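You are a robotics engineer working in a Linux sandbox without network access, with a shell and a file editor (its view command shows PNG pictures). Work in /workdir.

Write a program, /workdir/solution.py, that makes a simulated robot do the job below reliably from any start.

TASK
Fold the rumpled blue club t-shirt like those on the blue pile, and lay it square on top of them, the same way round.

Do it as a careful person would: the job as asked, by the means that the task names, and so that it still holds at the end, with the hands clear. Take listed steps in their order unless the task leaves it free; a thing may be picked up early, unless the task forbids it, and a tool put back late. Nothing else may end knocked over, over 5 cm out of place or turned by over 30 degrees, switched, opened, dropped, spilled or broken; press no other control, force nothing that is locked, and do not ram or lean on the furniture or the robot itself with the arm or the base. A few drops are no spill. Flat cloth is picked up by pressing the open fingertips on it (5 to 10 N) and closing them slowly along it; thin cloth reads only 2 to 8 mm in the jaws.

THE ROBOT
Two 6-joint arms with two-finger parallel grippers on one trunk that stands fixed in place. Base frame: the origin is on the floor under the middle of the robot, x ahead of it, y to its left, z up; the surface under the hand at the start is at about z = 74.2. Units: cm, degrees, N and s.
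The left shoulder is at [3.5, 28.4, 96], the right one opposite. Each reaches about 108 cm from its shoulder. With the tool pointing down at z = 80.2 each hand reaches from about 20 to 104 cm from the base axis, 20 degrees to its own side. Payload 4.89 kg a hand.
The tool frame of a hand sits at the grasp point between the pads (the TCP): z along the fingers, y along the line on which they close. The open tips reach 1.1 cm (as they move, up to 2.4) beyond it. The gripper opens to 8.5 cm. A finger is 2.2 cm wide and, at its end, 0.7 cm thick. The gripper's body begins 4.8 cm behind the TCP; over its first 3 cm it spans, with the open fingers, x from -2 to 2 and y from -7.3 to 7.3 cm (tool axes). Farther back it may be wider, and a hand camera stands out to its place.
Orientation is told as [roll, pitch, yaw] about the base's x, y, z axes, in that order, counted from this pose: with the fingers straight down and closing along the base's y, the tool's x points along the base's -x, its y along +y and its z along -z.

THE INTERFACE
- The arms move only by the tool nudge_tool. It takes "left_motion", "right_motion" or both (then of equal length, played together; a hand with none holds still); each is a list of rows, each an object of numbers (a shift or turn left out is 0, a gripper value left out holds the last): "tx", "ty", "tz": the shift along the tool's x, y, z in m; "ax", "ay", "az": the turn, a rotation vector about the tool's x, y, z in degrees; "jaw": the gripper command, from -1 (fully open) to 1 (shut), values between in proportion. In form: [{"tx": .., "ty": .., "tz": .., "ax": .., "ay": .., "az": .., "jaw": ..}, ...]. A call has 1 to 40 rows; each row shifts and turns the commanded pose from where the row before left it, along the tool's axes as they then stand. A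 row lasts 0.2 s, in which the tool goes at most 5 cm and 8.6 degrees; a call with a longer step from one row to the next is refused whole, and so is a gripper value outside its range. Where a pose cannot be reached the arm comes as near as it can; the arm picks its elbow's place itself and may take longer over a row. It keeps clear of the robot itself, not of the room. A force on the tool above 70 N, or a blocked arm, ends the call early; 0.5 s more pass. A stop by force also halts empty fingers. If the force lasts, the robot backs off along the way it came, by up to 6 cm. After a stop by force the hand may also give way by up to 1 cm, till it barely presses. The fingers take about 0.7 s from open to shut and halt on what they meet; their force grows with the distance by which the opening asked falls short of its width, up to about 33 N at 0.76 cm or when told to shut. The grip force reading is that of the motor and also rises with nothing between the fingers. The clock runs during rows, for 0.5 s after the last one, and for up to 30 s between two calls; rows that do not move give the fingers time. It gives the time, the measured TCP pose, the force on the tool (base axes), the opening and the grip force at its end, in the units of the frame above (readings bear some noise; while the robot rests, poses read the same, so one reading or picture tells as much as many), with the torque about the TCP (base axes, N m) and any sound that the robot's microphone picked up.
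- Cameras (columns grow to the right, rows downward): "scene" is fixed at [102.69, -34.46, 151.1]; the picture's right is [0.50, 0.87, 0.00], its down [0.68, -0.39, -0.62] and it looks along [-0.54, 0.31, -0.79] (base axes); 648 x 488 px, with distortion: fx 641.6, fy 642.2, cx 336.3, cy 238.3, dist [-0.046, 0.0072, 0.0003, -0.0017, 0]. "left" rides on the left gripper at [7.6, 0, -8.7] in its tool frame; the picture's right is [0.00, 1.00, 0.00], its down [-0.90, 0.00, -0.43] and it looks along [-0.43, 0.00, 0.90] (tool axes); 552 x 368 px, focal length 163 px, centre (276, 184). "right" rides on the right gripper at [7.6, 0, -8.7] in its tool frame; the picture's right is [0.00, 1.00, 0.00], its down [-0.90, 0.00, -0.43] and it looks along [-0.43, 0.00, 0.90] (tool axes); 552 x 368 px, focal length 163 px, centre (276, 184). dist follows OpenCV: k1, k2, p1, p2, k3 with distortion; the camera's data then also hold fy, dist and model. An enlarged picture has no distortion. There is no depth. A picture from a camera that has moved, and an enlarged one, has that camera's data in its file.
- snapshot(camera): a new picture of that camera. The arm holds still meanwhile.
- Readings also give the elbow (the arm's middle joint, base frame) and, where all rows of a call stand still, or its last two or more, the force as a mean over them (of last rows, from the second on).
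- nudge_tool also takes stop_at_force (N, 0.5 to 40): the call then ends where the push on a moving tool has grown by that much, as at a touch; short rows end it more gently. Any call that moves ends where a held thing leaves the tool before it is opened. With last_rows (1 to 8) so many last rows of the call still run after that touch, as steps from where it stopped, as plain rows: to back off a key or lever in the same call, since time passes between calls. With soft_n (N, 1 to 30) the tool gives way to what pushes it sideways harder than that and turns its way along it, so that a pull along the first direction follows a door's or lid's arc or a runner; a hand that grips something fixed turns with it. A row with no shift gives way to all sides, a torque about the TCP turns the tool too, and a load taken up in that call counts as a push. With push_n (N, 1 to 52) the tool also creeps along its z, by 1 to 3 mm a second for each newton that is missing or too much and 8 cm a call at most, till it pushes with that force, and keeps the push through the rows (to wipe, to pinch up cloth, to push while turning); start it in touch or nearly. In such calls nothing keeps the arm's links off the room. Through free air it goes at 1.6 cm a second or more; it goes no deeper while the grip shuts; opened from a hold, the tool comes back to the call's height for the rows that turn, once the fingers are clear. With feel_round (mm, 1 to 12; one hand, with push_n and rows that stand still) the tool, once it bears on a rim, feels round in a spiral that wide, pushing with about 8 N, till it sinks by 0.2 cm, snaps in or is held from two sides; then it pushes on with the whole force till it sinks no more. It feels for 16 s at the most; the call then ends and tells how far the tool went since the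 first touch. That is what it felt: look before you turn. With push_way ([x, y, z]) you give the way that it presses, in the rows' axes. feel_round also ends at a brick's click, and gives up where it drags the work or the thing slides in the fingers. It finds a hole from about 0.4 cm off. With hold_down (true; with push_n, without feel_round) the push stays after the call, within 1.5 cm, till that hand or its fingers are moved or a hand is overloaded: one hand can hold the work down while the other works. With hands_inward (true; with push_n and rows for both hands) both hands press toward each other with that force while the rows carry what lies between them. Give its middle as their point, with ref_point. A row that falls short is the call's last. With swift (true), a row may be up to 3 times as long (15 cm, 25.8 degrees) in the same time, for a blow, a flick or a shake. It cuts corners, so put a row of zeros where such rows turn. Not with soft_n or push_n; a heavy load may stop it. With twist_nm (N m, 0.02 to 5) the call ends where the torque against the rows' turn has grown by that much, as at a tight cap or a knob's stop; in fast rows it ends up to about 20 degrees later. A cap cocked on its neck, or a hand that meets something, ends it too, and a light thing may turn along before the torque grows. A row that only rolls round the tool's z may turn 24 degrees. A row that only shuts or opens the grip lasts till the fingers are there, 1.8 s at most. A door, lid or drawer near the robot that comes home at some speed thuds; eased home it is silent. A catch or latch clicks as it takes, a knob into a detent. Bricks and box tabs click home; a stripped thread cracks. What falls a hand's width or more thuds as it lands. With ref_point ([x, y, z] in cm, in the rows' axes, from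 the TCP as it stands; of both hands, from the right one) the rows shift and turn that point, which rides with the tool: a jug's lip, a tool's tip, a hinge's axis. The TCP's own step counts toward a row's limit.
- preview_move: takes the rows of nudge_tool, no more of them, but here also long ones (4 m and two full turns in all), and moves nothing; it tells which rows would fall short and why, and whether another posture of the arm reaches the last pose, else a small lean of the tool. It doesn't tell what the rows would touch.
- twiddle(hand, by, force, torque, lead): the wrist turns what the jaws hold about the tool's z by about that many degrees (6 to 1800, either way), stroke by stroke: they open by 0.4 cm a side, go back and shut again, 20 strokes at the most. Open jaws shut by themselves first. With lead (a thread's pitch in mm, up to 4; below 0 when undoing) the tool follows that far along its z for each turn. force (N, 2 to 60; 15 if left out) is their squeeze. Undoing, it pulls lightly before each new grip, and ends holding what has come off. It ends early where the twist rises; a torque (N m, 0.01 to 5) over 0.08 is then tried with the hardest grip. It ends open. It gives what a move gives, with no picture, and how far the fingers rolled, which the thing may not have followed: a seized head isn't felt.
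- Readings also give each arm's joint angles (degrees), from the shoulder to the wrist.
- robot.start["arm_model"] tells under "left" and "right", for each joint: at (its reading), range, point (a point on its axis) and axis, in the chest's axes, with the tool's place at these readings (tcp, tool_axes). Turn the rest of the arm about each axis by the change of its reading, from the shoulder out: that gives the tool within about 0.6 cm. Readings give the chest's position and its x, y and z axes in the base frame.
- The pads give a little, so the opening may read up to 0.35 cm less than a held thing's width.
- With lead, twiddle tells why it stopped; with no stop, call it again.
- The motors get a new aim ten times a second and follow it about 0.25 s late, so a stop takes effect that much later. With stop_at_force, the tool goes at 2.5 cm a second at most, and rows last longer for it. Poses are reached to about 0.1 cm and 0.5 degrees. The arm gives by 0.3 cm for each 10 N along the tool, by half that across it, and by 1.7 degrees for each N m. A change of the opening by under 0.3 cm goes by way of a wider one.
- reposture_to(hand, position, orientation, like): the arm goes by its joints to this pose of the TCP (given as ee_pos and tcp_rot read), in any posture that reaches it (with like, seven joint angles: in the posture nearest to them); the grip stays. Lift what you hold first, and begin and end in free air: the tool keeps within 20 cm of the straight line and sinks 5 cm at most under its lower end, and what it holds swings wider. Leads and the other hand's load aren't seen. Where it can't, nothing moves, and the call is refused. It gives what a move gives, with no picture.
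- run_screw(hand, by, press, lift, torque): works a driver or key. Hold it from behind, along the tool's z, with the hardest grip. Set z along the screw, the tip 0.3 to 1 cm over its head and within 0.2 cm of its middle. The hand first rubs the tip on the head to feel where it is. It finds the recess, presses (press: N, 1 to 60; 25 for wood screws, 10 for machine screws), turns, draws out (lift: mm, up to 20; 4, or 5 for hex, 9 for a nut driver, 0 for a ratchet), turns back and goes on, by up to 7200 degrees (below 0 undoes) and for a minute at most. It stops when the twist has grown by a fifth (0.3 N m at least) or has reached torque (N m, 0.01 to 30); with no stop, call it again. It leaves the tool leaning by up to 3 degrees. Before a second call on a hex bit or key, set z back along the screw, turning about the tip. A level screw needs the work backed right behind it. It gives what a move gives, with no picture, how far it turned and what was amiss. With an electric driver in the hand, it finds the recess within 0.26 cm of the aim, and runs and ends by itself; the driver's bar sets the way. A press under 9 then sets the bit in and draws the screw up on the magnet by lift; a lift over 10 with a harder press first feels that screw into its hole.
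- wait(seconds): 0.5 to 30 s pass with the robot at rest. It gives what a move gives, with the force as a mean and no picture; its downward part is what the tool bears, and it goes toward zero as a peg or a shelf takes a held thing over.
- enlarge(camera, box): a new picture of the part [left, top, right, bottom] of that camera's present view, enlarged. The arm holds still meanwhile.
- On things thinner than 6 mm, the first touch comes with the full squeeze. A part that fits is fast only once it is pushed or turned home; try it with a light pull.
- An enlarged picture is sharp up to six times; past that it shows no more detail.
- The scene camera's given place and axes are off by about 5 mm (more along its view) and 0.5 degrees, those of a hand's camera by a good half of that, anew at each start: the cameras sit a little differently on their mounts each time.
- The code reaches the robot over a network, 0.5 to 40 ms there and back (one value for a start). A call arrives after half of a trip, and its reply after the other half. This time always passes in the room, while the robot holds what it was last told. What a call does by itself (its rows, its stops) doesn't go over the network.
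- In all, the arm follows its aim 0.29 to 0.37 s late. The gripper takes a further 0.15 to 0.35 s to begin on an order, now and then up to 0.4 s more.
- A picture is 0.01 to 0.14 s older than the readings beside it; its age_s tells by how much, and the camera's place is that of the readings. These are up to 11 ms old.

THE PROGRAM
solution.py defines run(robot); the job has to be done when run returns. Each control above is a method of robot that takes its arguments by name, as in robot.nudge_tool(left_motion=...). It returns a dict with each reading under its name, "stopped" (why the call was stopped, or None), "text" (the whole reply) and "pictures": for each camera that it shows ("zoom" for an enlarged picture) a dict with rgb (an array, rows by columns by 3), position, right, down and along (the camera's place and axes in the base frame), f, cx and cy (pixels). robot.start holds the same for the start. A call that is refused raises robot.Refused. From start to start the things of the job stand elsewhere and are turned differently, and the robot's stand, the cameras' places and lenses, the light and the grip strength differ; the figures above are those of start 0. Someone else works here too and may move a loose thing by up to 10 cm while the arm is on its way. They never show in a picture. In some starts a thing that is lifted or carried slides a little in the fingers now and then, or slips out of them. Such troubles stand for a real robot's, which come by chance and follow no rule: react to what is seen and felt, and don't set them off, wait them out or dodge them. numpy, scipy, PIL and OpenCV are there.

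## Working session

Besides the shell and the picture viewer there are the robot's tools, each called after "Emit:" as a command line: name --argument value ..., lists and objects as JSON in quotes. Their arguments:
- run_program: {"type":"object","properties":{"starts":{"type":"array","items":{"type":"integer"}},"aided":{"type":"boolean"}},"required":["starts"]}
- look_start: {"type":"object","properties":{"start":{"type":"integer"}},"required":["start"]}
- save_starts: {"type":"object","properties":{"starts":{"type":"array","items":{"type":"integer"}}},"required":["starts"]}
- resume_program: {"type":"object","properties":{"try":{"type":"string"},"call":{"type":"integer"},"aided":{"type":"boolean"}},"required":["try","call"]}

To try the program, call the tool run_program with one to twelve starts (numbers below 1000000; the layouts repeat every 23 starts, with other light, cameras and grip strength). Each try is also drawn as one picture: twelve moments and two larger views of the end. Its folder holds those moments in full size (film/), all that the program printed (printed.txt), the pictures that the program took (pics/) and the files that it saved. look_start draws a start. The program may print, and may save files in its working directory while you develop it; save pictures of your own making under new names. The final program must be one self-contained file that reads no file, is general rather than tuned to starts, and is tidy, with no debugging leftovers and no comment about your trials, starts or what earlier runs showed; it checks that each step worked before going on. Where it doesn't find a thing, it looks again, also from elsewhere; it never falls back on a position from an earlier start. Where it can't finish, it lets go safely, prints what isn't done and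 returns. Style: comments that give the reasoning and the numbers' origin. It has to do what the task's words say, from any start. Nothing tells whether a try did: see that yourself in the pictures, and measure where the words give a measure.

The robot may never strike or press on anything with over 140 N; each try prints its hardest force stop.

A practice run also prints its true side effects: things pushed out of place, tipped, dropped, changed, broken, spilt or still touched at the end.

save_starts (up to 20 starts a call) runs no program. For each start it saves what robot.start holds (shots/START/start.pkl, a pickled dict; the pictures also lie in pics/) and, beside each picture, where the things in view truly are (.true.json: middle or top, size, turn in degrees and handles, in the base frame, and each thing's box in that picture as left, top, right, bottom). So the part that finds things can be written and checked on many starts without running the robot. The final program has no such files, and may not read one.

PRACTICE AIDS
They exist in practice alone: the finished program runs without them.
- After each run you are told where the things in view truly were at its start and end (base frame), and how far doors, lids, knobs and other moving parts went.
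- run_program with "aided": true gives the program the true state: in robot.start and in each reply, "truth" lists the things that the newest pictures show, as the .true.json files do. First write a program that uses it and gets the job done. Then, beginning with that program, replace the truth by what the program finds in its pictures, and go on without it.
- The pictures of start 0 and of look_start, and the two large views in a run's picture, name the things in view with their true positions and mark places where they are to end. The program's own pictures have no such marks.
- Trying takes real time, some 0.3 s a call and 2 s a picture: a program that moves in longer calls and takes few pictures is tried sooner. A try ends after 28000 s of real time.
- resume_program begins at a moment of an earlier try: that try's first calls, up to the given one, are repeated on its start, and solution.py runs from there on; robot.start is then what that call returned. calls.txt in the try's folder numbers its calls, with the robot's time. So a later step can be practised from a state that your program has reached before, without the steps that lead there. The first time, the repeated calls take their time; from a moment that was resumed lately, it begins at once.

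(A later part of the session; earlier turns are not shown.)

View /workdir/dev/sheet0.png

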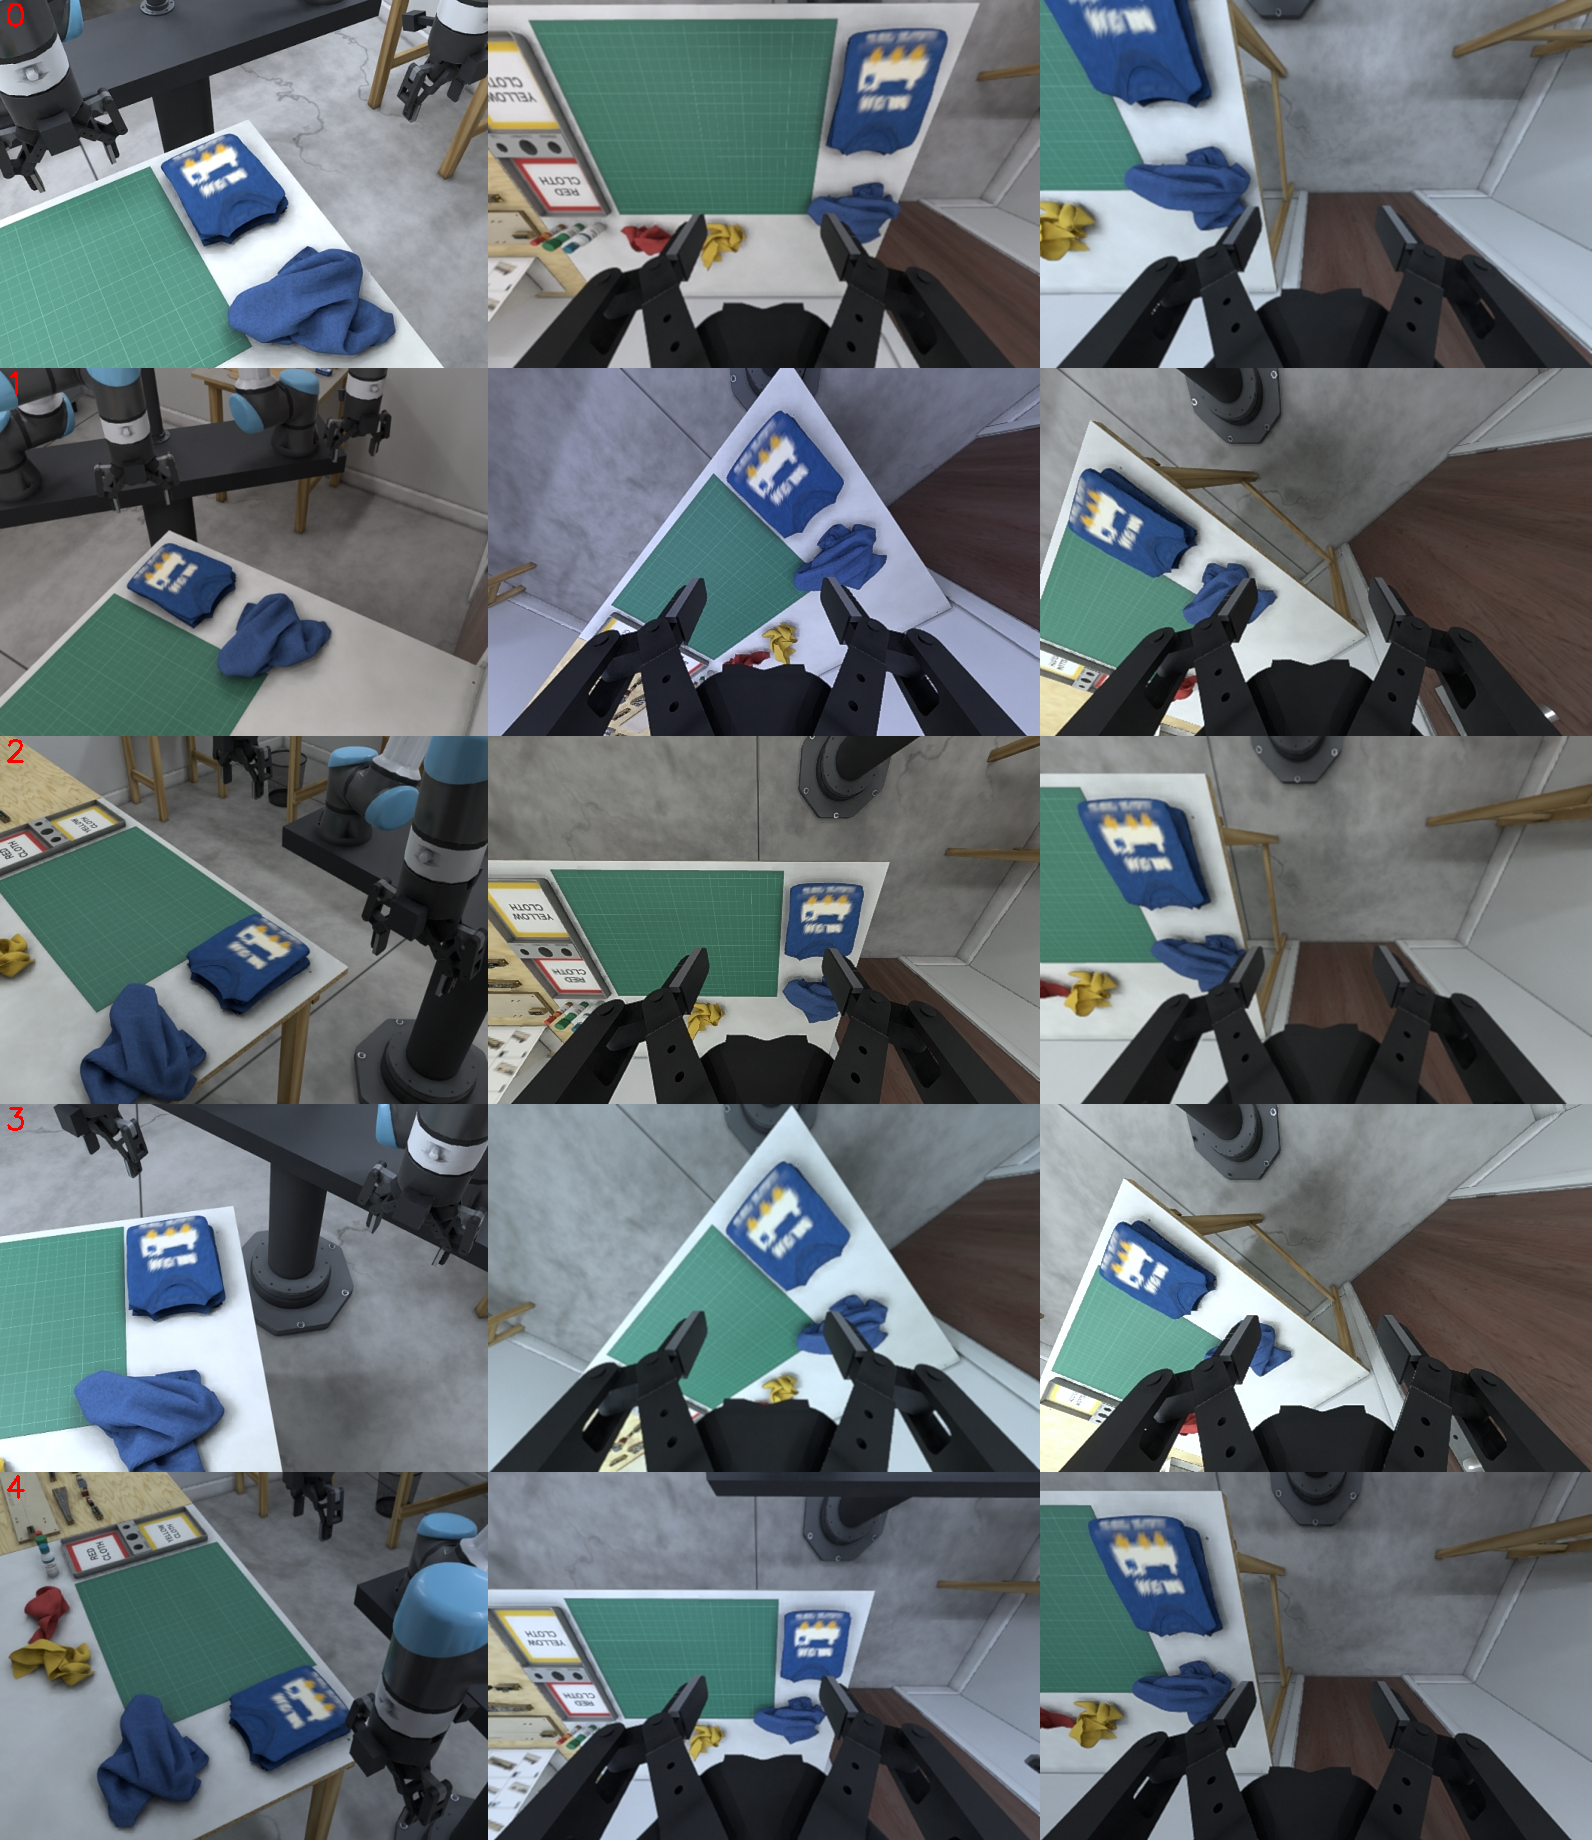

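View /workdir/dev/sheet1.png

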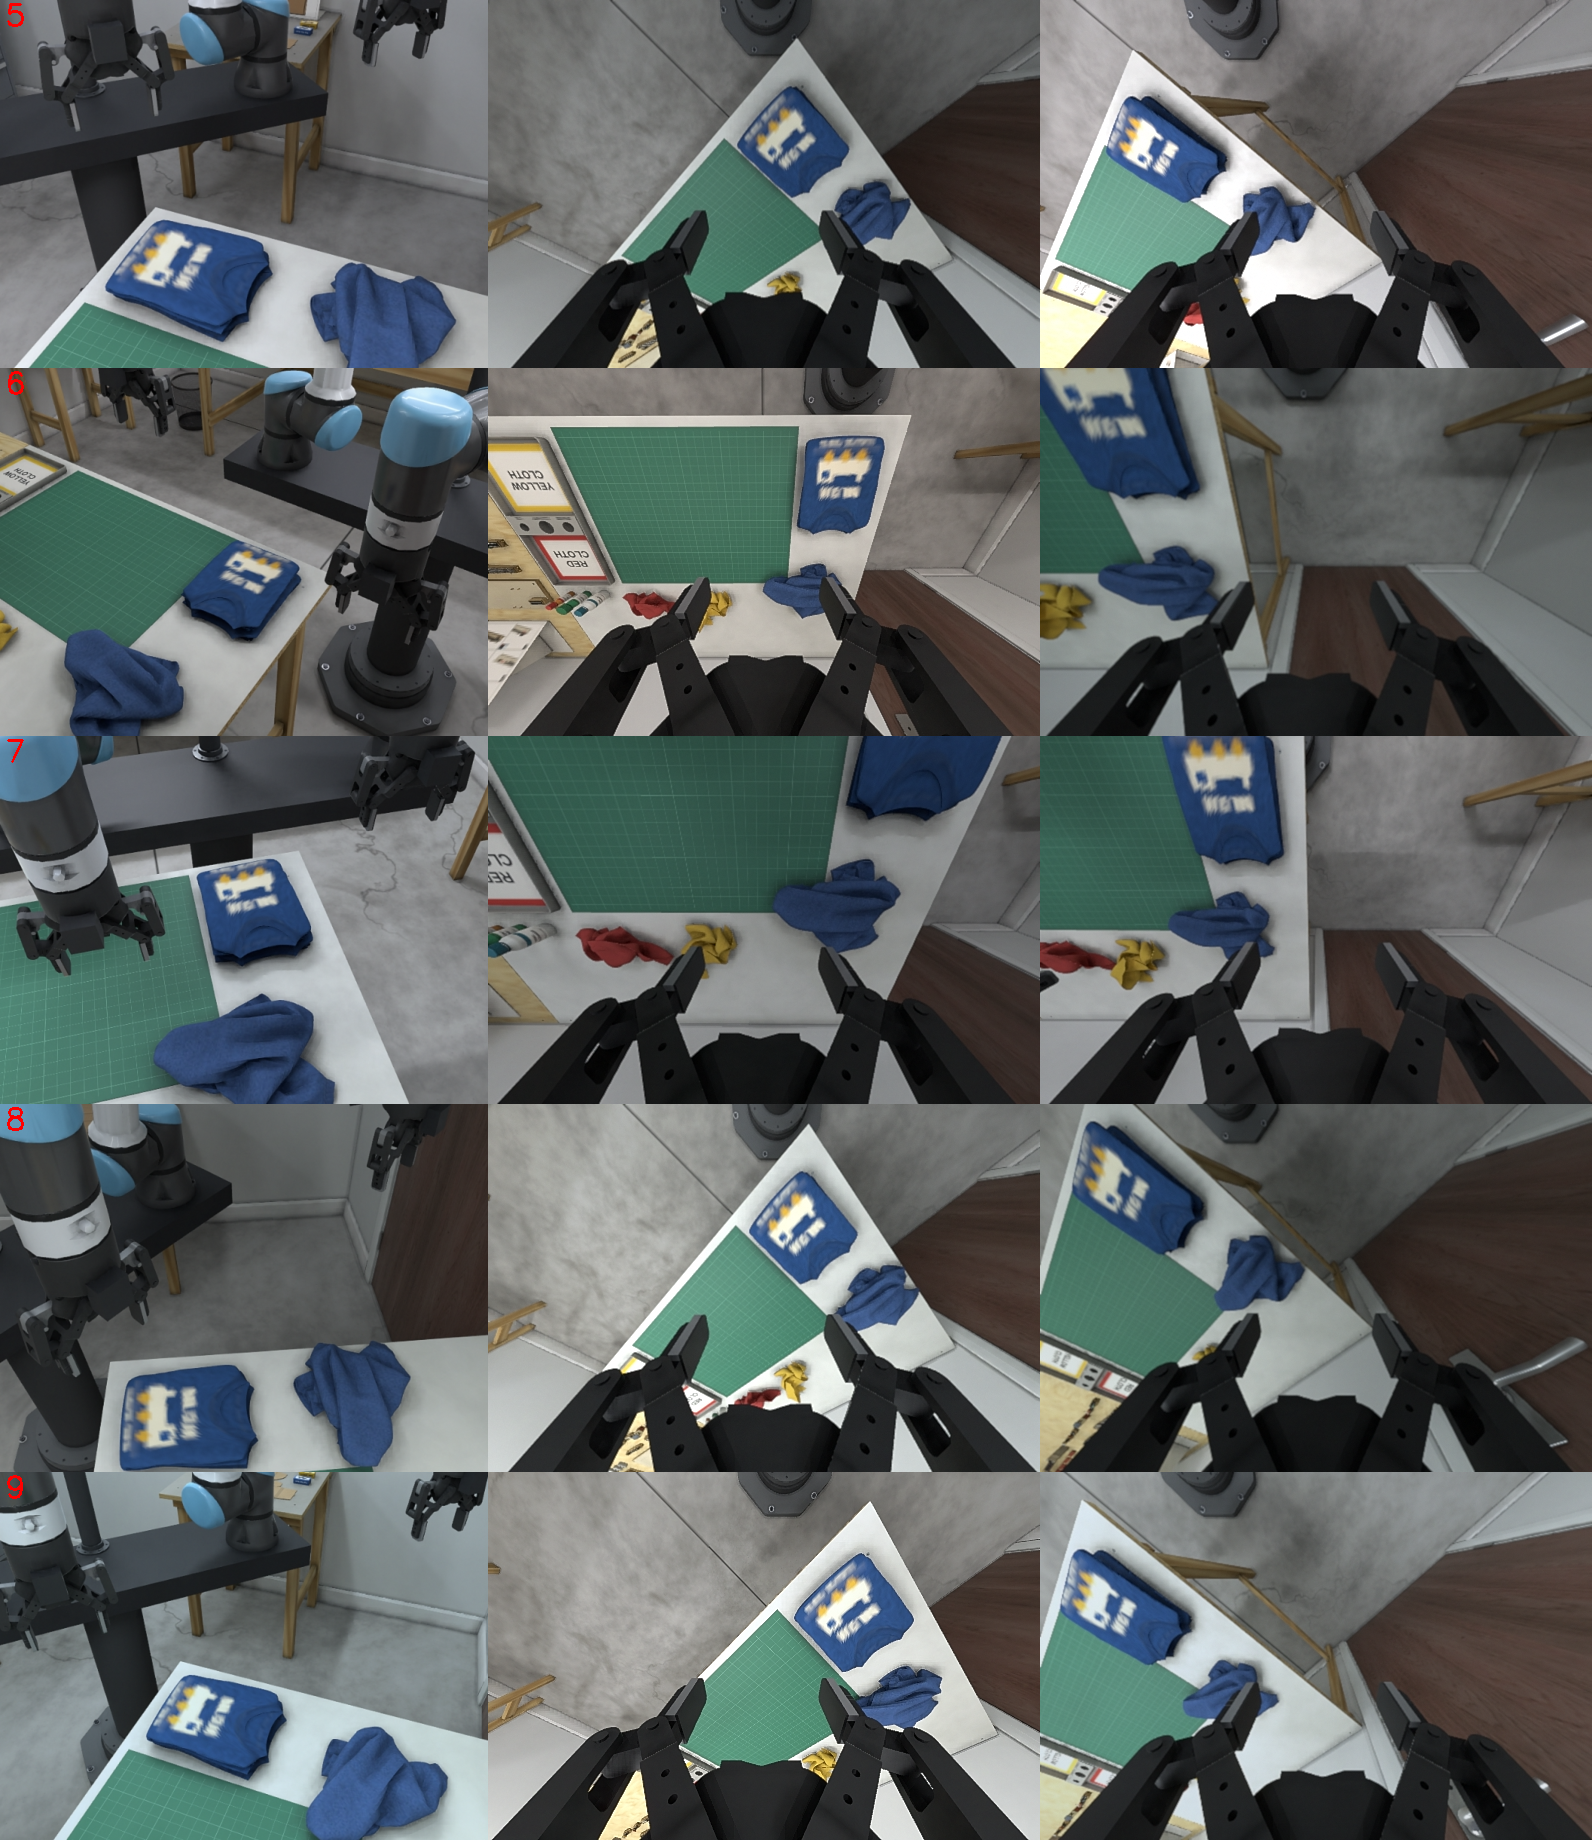

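View /workdir/dev/sheet3.png

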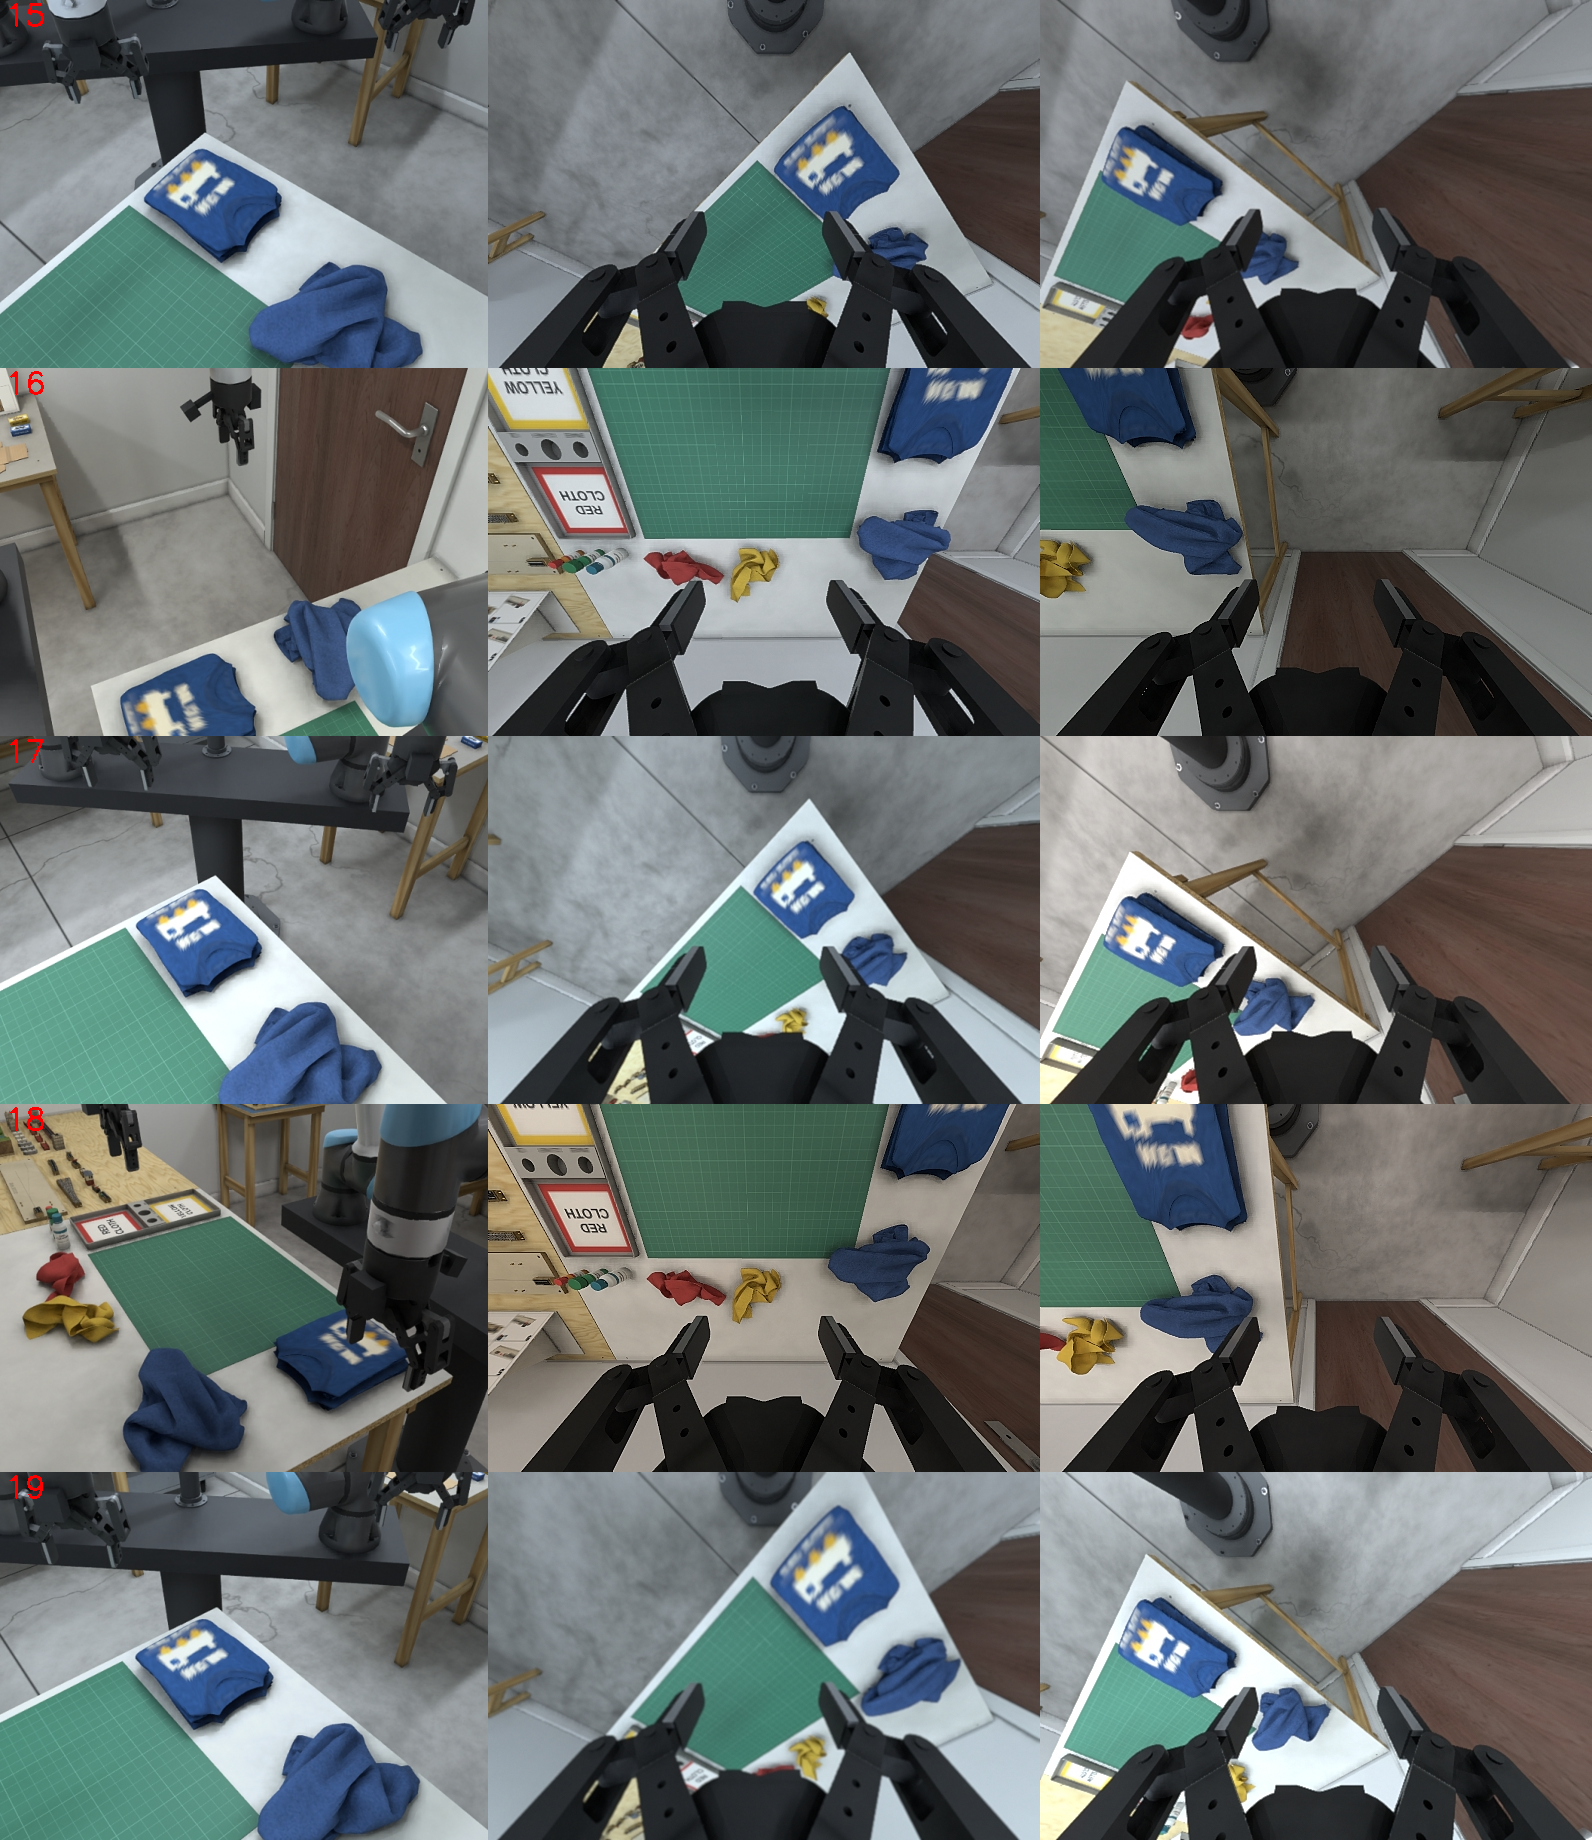

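```bash
cd /workdir; cat > dev/t.py <<'E'
import pickle, json, numpy as np
for s in range(23):
    T={}
    for c in ['scene','right','left']:
        for t in json.load(open(f'shots/{s}/pics/000_{c}.true.json'))['things']:
            T.setdefault(t['name'],t)
    t=T['blue club t-shirt']
    c=np.array(t['centre']);k=np.array(t['corners'])-c
    p=T.get('folded blue t-shirt')
    a=np.degrees(np.arctan2(k[:,1],k[:,0]))
    out=f"{s} r {np.round(np.hypot(k[:,0],k[:,1]),1)} a {np.round(a)} z {k[:,2].round(1)}"
    if p:
        yaw=np.radians(p['yaw']+89); R=np.array([[np.cos(yaw),np.sin(yaw)],[-np.sin(yaw),np.cos(yaw)]])
        out+=f" tab {np.round(R@(c[:2]-np.array(p['centre'][:2])),1)} rob {np.round(R@(-np.array(p['centre'][:2])),1)} {p['yaw']+89}"
    print(out)
E
python3 dev/t.py
```

```text
0 r [10.6 13.7 13.3 12.1] a [153. -97.  30. 102.] z [-1.6  1.1 -1.5  0.2] tab [28.2  1.6] rob [-50.   11.2] 0.0
1 r [10.6 13.7 13.2 12.1] a [-163.  -54.   74.  146.] z [-1.6  1.2 -1.5  0.2] tab [25.5 -2.9] rob [-35.   36.3] 45.0
2 r [10.6 14.  13.2 12.1] a [ 141. -114.   18.   90.] z [-1.6  1.6 -1.5  0.2] tab [27.6  4. ] rob [-55.   26.2] 0.0
3 r [10.5 13.9 13.3 12.1] a [-178.  -72.   59.  131.] z [-1.6  1.8 -1.5  0.2] tab [30.1 -5.5] rob [-40.   36.3] 45.0
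4 r [10.5 13.7 13.3 12.1] a [156. -94.  34. 105.] z [-1.6  1.2 -1.5  0.2] tab [27.9 -3.8] rob [-50.   31.2] 0.0
5 r [10.5 14.  13.3 12.1] a [-142.  -36.   95.  167.] z [-1.6  1.6 -1.5  0.2] tab [29.4  0.7] rob [-45.   36.3] 45.0
6 r [10.5 13.7 13.3 12.1] a [156. -94.  33. 105.] z [-1.6  1.2 -1.5  0.2] tab [31.2 -4.6] rob [-50.   26.3] 0.0
7 r [10.5 14.  13.2 12.1] a [159. -95.  36. 107.] z [-1.7  1.7 -1.6  0.1] tab [27.7 -7.1] rob [-40.    1.3] 0.0
8 r [10.5 13.8 13.3 12.1] a [-152.  -43.   85.  157.] z [-1.6  1.1 -1.5  0.2] tab [29.   2.3] rob [-40.   36.3] 45.0
9 r [10.5 13.6 13.3 12.1] a [-175.  -64.   64.  135.] z [-1.6  1.2 -1.5  0.2] tab [28.6 -3.7] rob [-50.   36.3] 45.0
10 r [10.5 13.7 13.3 12.1] a [ 148. -102.   25.   97.] z [-1.6  1.2 -1.5  0.2] tab [29.1 -6.5] rob [-45.   -3.7] 0.0
11 r [10.6 13.7 13.3 12.2] a [172. -78.  50. 121.] z [-1.6  1.1 -1.5  0.2] tab [30.2 -4.8] rob [-45.   -3.7] 0.0
12 r [10.5 13.8 13.3 12. ] a [-171.  -61.   66.  138.] z [-1.7  1.2 -1.6  0.1] tab [26.8 -6.3] rob [-35.   36.3] 45.0
13 r [10.5 13.7 13.3 12.1] a [162. -88.  39. 110.] z [-1.6  1.2 -1.5  0.2] tab [26.8 -4.8] rob [-50.  -18.8] 0.0
14 r [10.5 13.7 13.3 12.1] a [-162.  -52.   76.  147.] z [-1.6  1.1 -1.5  0.2] tab [30.8  0.4] rob [-45.   31.3] 45.0
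15 r [10.5 13.7 13.2 12.2] a [175. -75.  53. 124.] z [-1.6  1.3 -1.5  0.2] tab [30.8 -6.2] rob [-50.   36.3] 45.0
16 r [10.5 13.8 13.2 12.1] a [ 145. -106.   22.   94.] z [-1.6  1.1 -1.5  0.2]
17 r [10.6 13.7 13.2 12.1] a [-151.  -42.   86.  158.] z [-1.6  1.1 -1.5  0.2] tab [31.7 -1. ] rob [-50.   36.3] 45.0
18 r [10.6 13.9 13.2 12.1] a [161. -93.  39. 110.] z [-1.6  1.7 -1.5  0.2] tab [30.8 -3.8] rob [-40.    1.3] 0.0
19 r [10.6 13.7 13.2 12.1] a [-145.  -36.   92.  164.] z [-1.6  1.1 -1.5  0.2] tab [32.5  0.8] rob [-45.   26.3] 45.0
20 r [10.6 13.8 13.2 12.1] a [-148.  -39.   89.  161.] z [-1.6  1.1 -1.5  0.2] tab [29.3  1.3] rob [-40.   36.3] 45.0
21 r [10.5 13.7 13.3 12.1] a [180. -70.  57. 129.] z [-1.6  1.1 -1.5  0.2] tab [28.  -1.7] rob [-45.   36.3] 45.0
22 r [10.6 13.9 13.3 12.1] a [ 143. -110.   21.   92.] z [-1.6  1.8 -1.5  0.2] tab [28.6 -5.5] rob [-50.   31.2] 0.0
```

```bash
cd /workdir; cat > solution.py <<'E'
import time, os, pickle
import numpy as np
from scipy.spatial.transform import Rotation as Rot

R0 = np.diag([-1.0, 1.0, -1.0])
def rot(rpy): return Rot.from_euler('xyz', rpy, degrees=True).as_matrix() @ R0

class Arms:
    def __init__(s, robot):
        s.robot = robot; s.r = robot.start
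    def pose(s, h):
        return np.array(s.r[h+'_ee_pos'], float), rot(s.r[h+'_tcp_rot'])
    def rows(s, h, p1, R1, n, jaw=None):
        p, R = s.pose(h)
        rv = Rot.from_matrix(R.T @ R1).as_rotvec() / n
        d = (np.array(p1) - p) / n / 100
        out = []
        for i in range(n):
            t = R.T @ d
            row = dict(tx=t[0], ty=t[1], tz=t[2], ax=np.degrees(rv[0]), ay=np.degrees(rv[1]), az=np.degrees(rv[2]))
            if jaw is not None: row['jaw'] = jaw
            out.append({k: float(v) for k, v in row.items()})
            R = R @ Rot.from_rotvec(rv).as_matrix()
        return out
    def go(s, n, jaw=None, kw={}, **t):
        t0 = time.time()
        s.r = s.robot.nudge_tool(**{h+'_motion': s.rows(h, v[0], rot(v[1]), n, jaw) for h, v in t.items()}, **kw)
        print('go', t, 'real', round(time.time()-t0, 1), 'pics', list(s.r.get('pictures', {})))
        print(s.r['text'])
        return s.r

def run(robot):
    print(os.getcwd(), os.listdir('.'), os.path.exists('/workdir/dev'), os.cpu_count())
    print([a for a in dir(robot)])
    print(robot.start.get('truth'))
    A = Arms(robot)
    A.go(10, right=([58, -11, 95], [0, -25, 0]), left=([60, 25, 110], [0,0,0]))
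    t0=time.time(); r = robot.snapshot(camera='right'); print('snap', time.time()-t0, r['text'], r.keys())
    t0=time.time(); r = robot.enlarge(camera='right', box=[176, 60, 376, 260]); print('enl', time.time()-t0, r['text'], {k:(v if k!='rgb' else v.shape) for k,v in r['pictures']['zoom'].items()})
    r = robot.enlarge(camera='scene', box=[200, 165, 400, 335])
    r = robot.enlarge(camera='scene', box=[290, 310, 540, 488])
    A.go(10, right=([77, -10, 95], [0, 0, 0]))
    r = robot.snapshot(camera='right')
    A.go(10, right=([77, -10, 77], [0, 0, 0]))
    A.go(10, jaw=1, right=([77, -10, 77], [0, 0, 0]))
    A.go(15, right=([70, -15, 125], [0, 0, 0]))
    print(A.r.get('truth'))
    A.go(20, left=([65, 15, 100], [-90, 0, 0]))
    r = robot.snapshot(camera='left')
    r = robot.snapshot(camera='scene')
    print(r.get('truth'))
E
```

```text
(no output)
```

Emit:
run_program --starts '[0]' --aided true

```text
start 0: the program ran to its end; ended at 21 s after 13 calls; force stops 0; side effects: club tee is still touched; picture: runs/004_start0/film.png
truly, at the start (base frame, cm): blue club t-shirt middle [78.2, -9.6, 76.2]; folded blue t-shirt middle [50.0, -11.2, 77.1], turned -89.0 degrees; folded blue t-shirt middle [51.0, -10.8, 75.0], turned -91.0 degrees; yellow polishing cloth middle [89.4, -48.6, 75.7]
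truly, at the end (base frame, cm): blue club t-shirt middle [71.3, -15.0, 119.0]; folded blue t-shirt middle [50.0, -11.2, 77.1], turned -89.0 degrees; folded blue t-shirt middle [51.0, -10.8, 75.0], turned -91.0 degrees
]
right_elbow: [38.18, -33.13, 122.16]
right joints allow a turn about the tool's z of: [160.0, -190.0]
chest position: [-0.04, 0.0, 96.0]
chest axes: [[1.0, 0.0, 0.0004], [0.0, 1.0, -0.0001], [-0.0004, 0.0001, 1.0]]
go {'right': ([70, -15, 125], [0, 0, 0])} real 43.3 pics []
time_s: 16.8
left_ee_pos: [60.05, 24.95, 109.96]
left_tcp_rot: [0.0, 0.0, 0.0]
left_wrist_force: [0.3, -0.3, 0.2]
left_wrist_torque: [0.03, 0.04, 0.0]
left_grip_width: 8.5
left_grasp_force: 0.1
left_joint angles: [3.8, 8.2, 0.0, 87.5, 95.7, 90.0, 3.9]
left_elbow: [12.09, 40.66, 138.17]
right_ee_pos: [69.97, -14.8, 124.32]
right_tcp_rot: [-0.4, 0.1, -0.4]
right_wrist_force: [0.7, -0.5, -1.2]
right_wrist_torque: [0.0, 0.04, -0.01]
right_grip_width: 1.35
right_grasp_force: 29.9
right_joint angles: [12.0, 32.5, 0.0, 32.2, 64.6, 90.4, 12.5]
right_elbow: [28.23, -36.18, 131.79]
right joints allow a turn about the tool's z of: [160.0, -180.0]
chest position: [0.01, -0.01, 96.0]
chest axes: [[1.0, 0.0, -0.0003], [0.0, 1.0, 0.0], [0.0003, 0.0, 1.0]]
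[{'name': 'blue club t-shirt', 'centre': [71.3, -15.0, 119.0], 'corners': [[64.3, -13.3, 113.2], [64.9, -22.7, 119.0], [81.0, -16.2, 119.1], [80.3, -11.2, 110.3]], 'top_z': 125.7}]
go {'left': ([65, 15, 100], [-90, 0, 0])} real 44.1 pics []
time_s: 21.4
left_ee_pos: [65.01, 15.0, 100.02]
left_tcp_rot: [-90.0, -0.1, 0.3]
left_wrist_force: [-0.1, -0.2, -0.4]
left_wrist_torque: [0.04, 0.01, -0.01]
left_grip_width: 8.5
left_grasp_force: 0.1
left_joint angles: [-10.4, 34.8, 0.0, 87.4, 32.1, 10.2, -90.2]
left_elbow: [29.91, 45.67, 130.59]
right_ee_pos: [69.96, -14.75, 124.37]
right_tcp_rot: [-0.4, 0.0, -0.4]
right_wrist_force: [-0.2, 0.0, -0.6]
right_wrist_torque: [-0.02, 0.0, -0.03]
right_grip_width: 1.35
right_grasp_force: 30.6
right_joint angles: [12.1, 32.5, 0.0, 32.2, 64.7, 90.4, 12.5]
right_elbow: [28.21, -36.28, 131.97]
left joints allow a turn about the tool's z of: [80.0, -260.0]
chest position: [-0.0, -0.01, 96.0]
chest axes: [[1.0, 0.0, -0.0001], [0.0, 1.0, 0.0], [0.0001, 0.0, 1.0]]
[{'name': 'blue club t-shirt', 'centre': [71.3, -15.0, 119.0], 'corners': [[64.3, -13.1, 113.3], [64.9, -22.7, 119.0], [81.0, -16.0, 119.1], [80.3, -10.9, 110.4]], 'top_z': 125.8}, {'name': 'folded blue t-shirt', 'centre': [50.0, -11.2, 77.1], 'size': [18.9, 22.9, 2.1], 'yaw': -89.0, 'tilt': 0, 'foot_top_z': [76.1, 78.2]}, {'name': 'folded blue t-shirt', 'centre': [51.0, -10.8, 75.0], 'size': [18.9, 22.9, 2.1], 'yaw': -91.0, 'tilt': 0, 'foot_top_z': [73.8, 76.2]}]
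```

```bash
cd /workdir/runs/004_start0; ls -R . | head -60; cat calls.txt | cut -c1-250; grep -v -E '^(left|right|chest)' printed.txt | cut -c1-900
```

```text
.:
calls.txt
film
film.png
pics
printed.txt
solution.py

./film:
00_0s.png
01_0s.png
02_5s.png
03_5s.png
04_13s.png
05_13s.png
06_21s.png
07_21s.png
08_21s.png
09_21s.png
10_21s.png
11_21s.png

./pics:
000_left.json
000_left.png
000_right.json
000_right.png
000_scene.json
000_scene.png
002_right.json
002_right.png
003_zoom.json
003_zoom.png
004_zoom.json
004_zoom.png
005_zoom.json
005_zoom.png
008_right.json
008_right.png
015_left.json
015_left.png
016_scene.json
016_scene.png
1 2.6 s nudge_tool
2 2.6 s snapshot
3 2.7 s enlarge
4 2.7 s enlarge
5 2.7 s enlarge
6 5.3 s nudge_tool
7 5.4 s snapshot
8 8.0 s nudge_tool
9 13.2 s nudge_tool
10 16.8 s nudge_tool
11 21.4 s nudge_tool
12 21.4 s snapshot
13 21.4 s snapshot
/workdir/runs/004_start0 ['.link', 'solution.py', 'printed.txt', 'pics'] True 2
['Refused', '__class__', '__delattr__', '__dict__', '__dir__', '__doc__', '__eq__', '__firstlineno__', '__format__', '__ge__', '__getattr__', '__getattribute__', '__getstate__', '__gt__', '__hash__', '__init__', '__init_subclass__', '__le__', '__lt__', '__module__', '__ne__', '__new__', '__reduce__', '__reduce_ex__', '__repr__', '__setattr__', '__sizeof__', '__static_attributes__', '__str__', '__subclasshook__', '__weakref__', '_answer', '_n', 'start']
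[{'name': 'blue club t-shirt', 'centre': [78.2, -9.6, 76.2], 'corners': [[68.8, -4.8, 74.6], [76.6, -23.2, 77.3], [89.7, -2.9, 74.7], [75.7, 2.2, 76.4]], 'top_z': 80.3}, {'name': 'folded blue t-shirt', 'centre': [50.0, -11.2, 77.1], 'size': [18.9, 22.9, 2.1], 'yaw': -89.0, 'tilt': 0, 'foot_top_z': [76.1, 78.2]}, {'name': 'folded blue t-shirt', 'centre': [51.0, -10.8, 75.0], 'size': [18.9, 22.9, 2.1], 'yaw': -91.0, 'tilt': 0, 'foot_top_z': [73.8, 76.2]}, {'name': 'yellow polishing cloth', 'centre': [89.4, -48.6, 75.7], 'corners': [[82.2, -51.7, 75.5], [99.2, -55.3, 75.6], [99.3, -49.2, 74.1], [84.1, -41.1, 75.9]], 'top_z': 79.9}]
go {'right': ([58, -11, 95], [0, -25, 0]), 'left': ([60, 25, 110], [0, 0, 0])} real 1.3 pics []
time_s: 2.6
snap 0.5787386894226074 taken dict_keys(['stopped', 'text', 'taken', 'truth', 'pictures'])
enl 0.5056872367858887 1.84 times; it has an f, cx and cy of its own {'position': array([ 47.37, -10.91,  99.66]), 'right': array([1.2e-03, 1.0e+00, 9.0e-04]), 'down': array([ 0.6409, -0.0014,  0.7676]), 'along': array([ 7.676e-01, -3.000e-04, -6.409e-01]), 'f': 299.6, 'cx': 276.0, 'cy': 228.2, 'age_s': 0.048, 'rgb': (368, 552, 3)}
go {'right': ([77, -10, 95], [0, 0, 0])} real 0.9 pics []
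time_s: 5.3
go {'right': ([77, -10, 77], [0, 0, 0])} real 6.3 pics []
time_s: 8.0
go {'right': ([77, -10, 77], [0, 0, 0])} real 73.7 pics []
time_s: 13.2
go {'right': ([70, -15, 125], [0, 0, 0])} real 43.3 pics []
time_s: 16.8
[{'name': 'blue club t-shirt', 'centre': [71.3, -15.0, 119.0], 'corners': [[64.3, -13.3, 113.2], [64.9, -22.7, 119.0], [81.0, -16.2, 119.1], [80.3, -11.2, 110.3]], 'top_z': 125.7}]
go {'left': ([65, 15, 100], [-90, 0, 0])} real 44.1 pics []
time_s: 21.4
[{'name': 'blue club t-shirt', 'centre': [71.3, -15.0, 119.0], 'corners': [[64.3, -13.1, 113.3], [64.9, -22.7, 119.0], [81.0, -16.0, 119.1], [80.3, -10.9, 110.4]], 'top_z': 125.8}, {'name': 'folded blue t-shirt', 'centre': [50.0, -11.2, 77.1], 'size': [18.9, 22.9, 2.1], 'yaw': -89.0, 'tilt': 0, 'foot_top_z': [76.1, 78.2]}, {'name': 'folded blue t-shirt', 'centre': [51.0, -10.8, 75.0], 'size': [18.9, 22.9, 2.1], 'yaw': -91.0, 'tilt': 0, 'foot_top_z': [73.8, 76.2]}]
```

View /workdir/runs/004_start0/film.png

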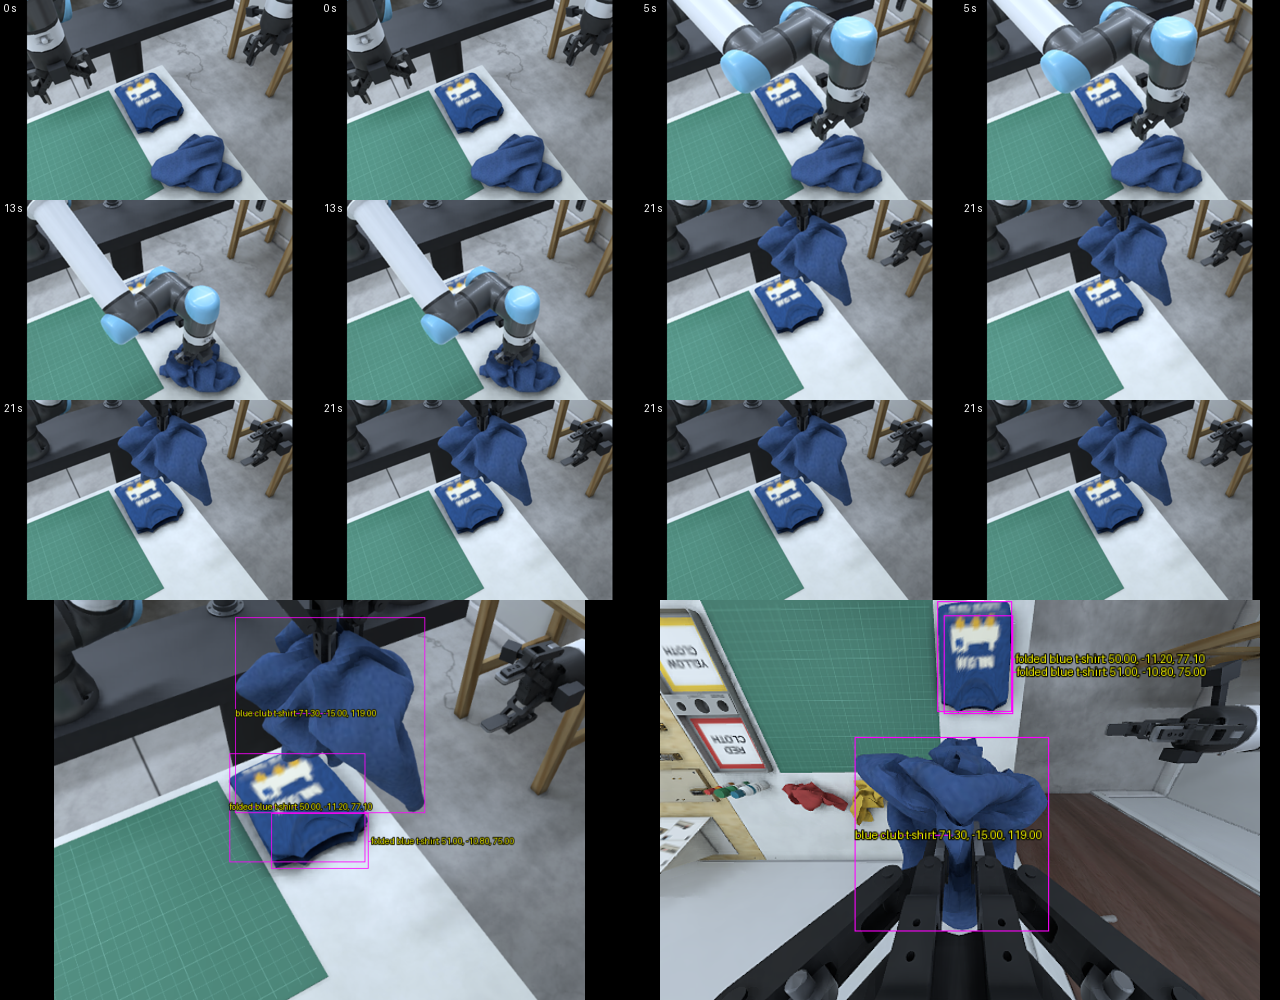

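```bash
cd /workdir; cat > dev/mont.py <<'E'
import sys, numpy as np, cv2
from PIL import Image
out=sys.argv[1]; cols=int(sys.argv[2]); W=int(sys.argv[3]); fs=sys.argv[4:]
ims=[]
for f in fs:
    im=np.array(Image.open(f).convert('RGB'))
    im=cv2.resize(im,(W,int(im.shape[0]*W/im.shape[1])),interpolation=cv2.INTER_AREA if W<im.shape[1] else cv2.INTER_CUBIC)
    p=f.split('/')
    lab=(p[1] if p[0]=='runs' else '')+' '+p[-1][:-4]
    cv2.putText(im,lab,(4,14),0,0.45,(0,0,0),3);cv2.putText(im,lab,(4,14),0,0.45,(255,255,0),1)
    ims.append(im)
rows=[]
for i in range(0,len(ims),cols):
    r=ims[i:i+cols]; H=max(a.shape[0] for a in r)
    r=np.hstack([np.pad(a,((0,H-a.shape[0]),(0,0),(0,0))) for a in r])
    rows.append(np.pad(r,((0,0),(0,W*cols-r.shape[1]),(0,0))))
Image.fromarray(np.vstack(rows)).save(out)
E
d=runs/004_start0/pics; python3 dev/mont.py dev/m.png 2 700 $d/003_zoom.png $d/004_zoom.png $d/005_zoom.png $d/015_left.png
```

```text
(no output)
```

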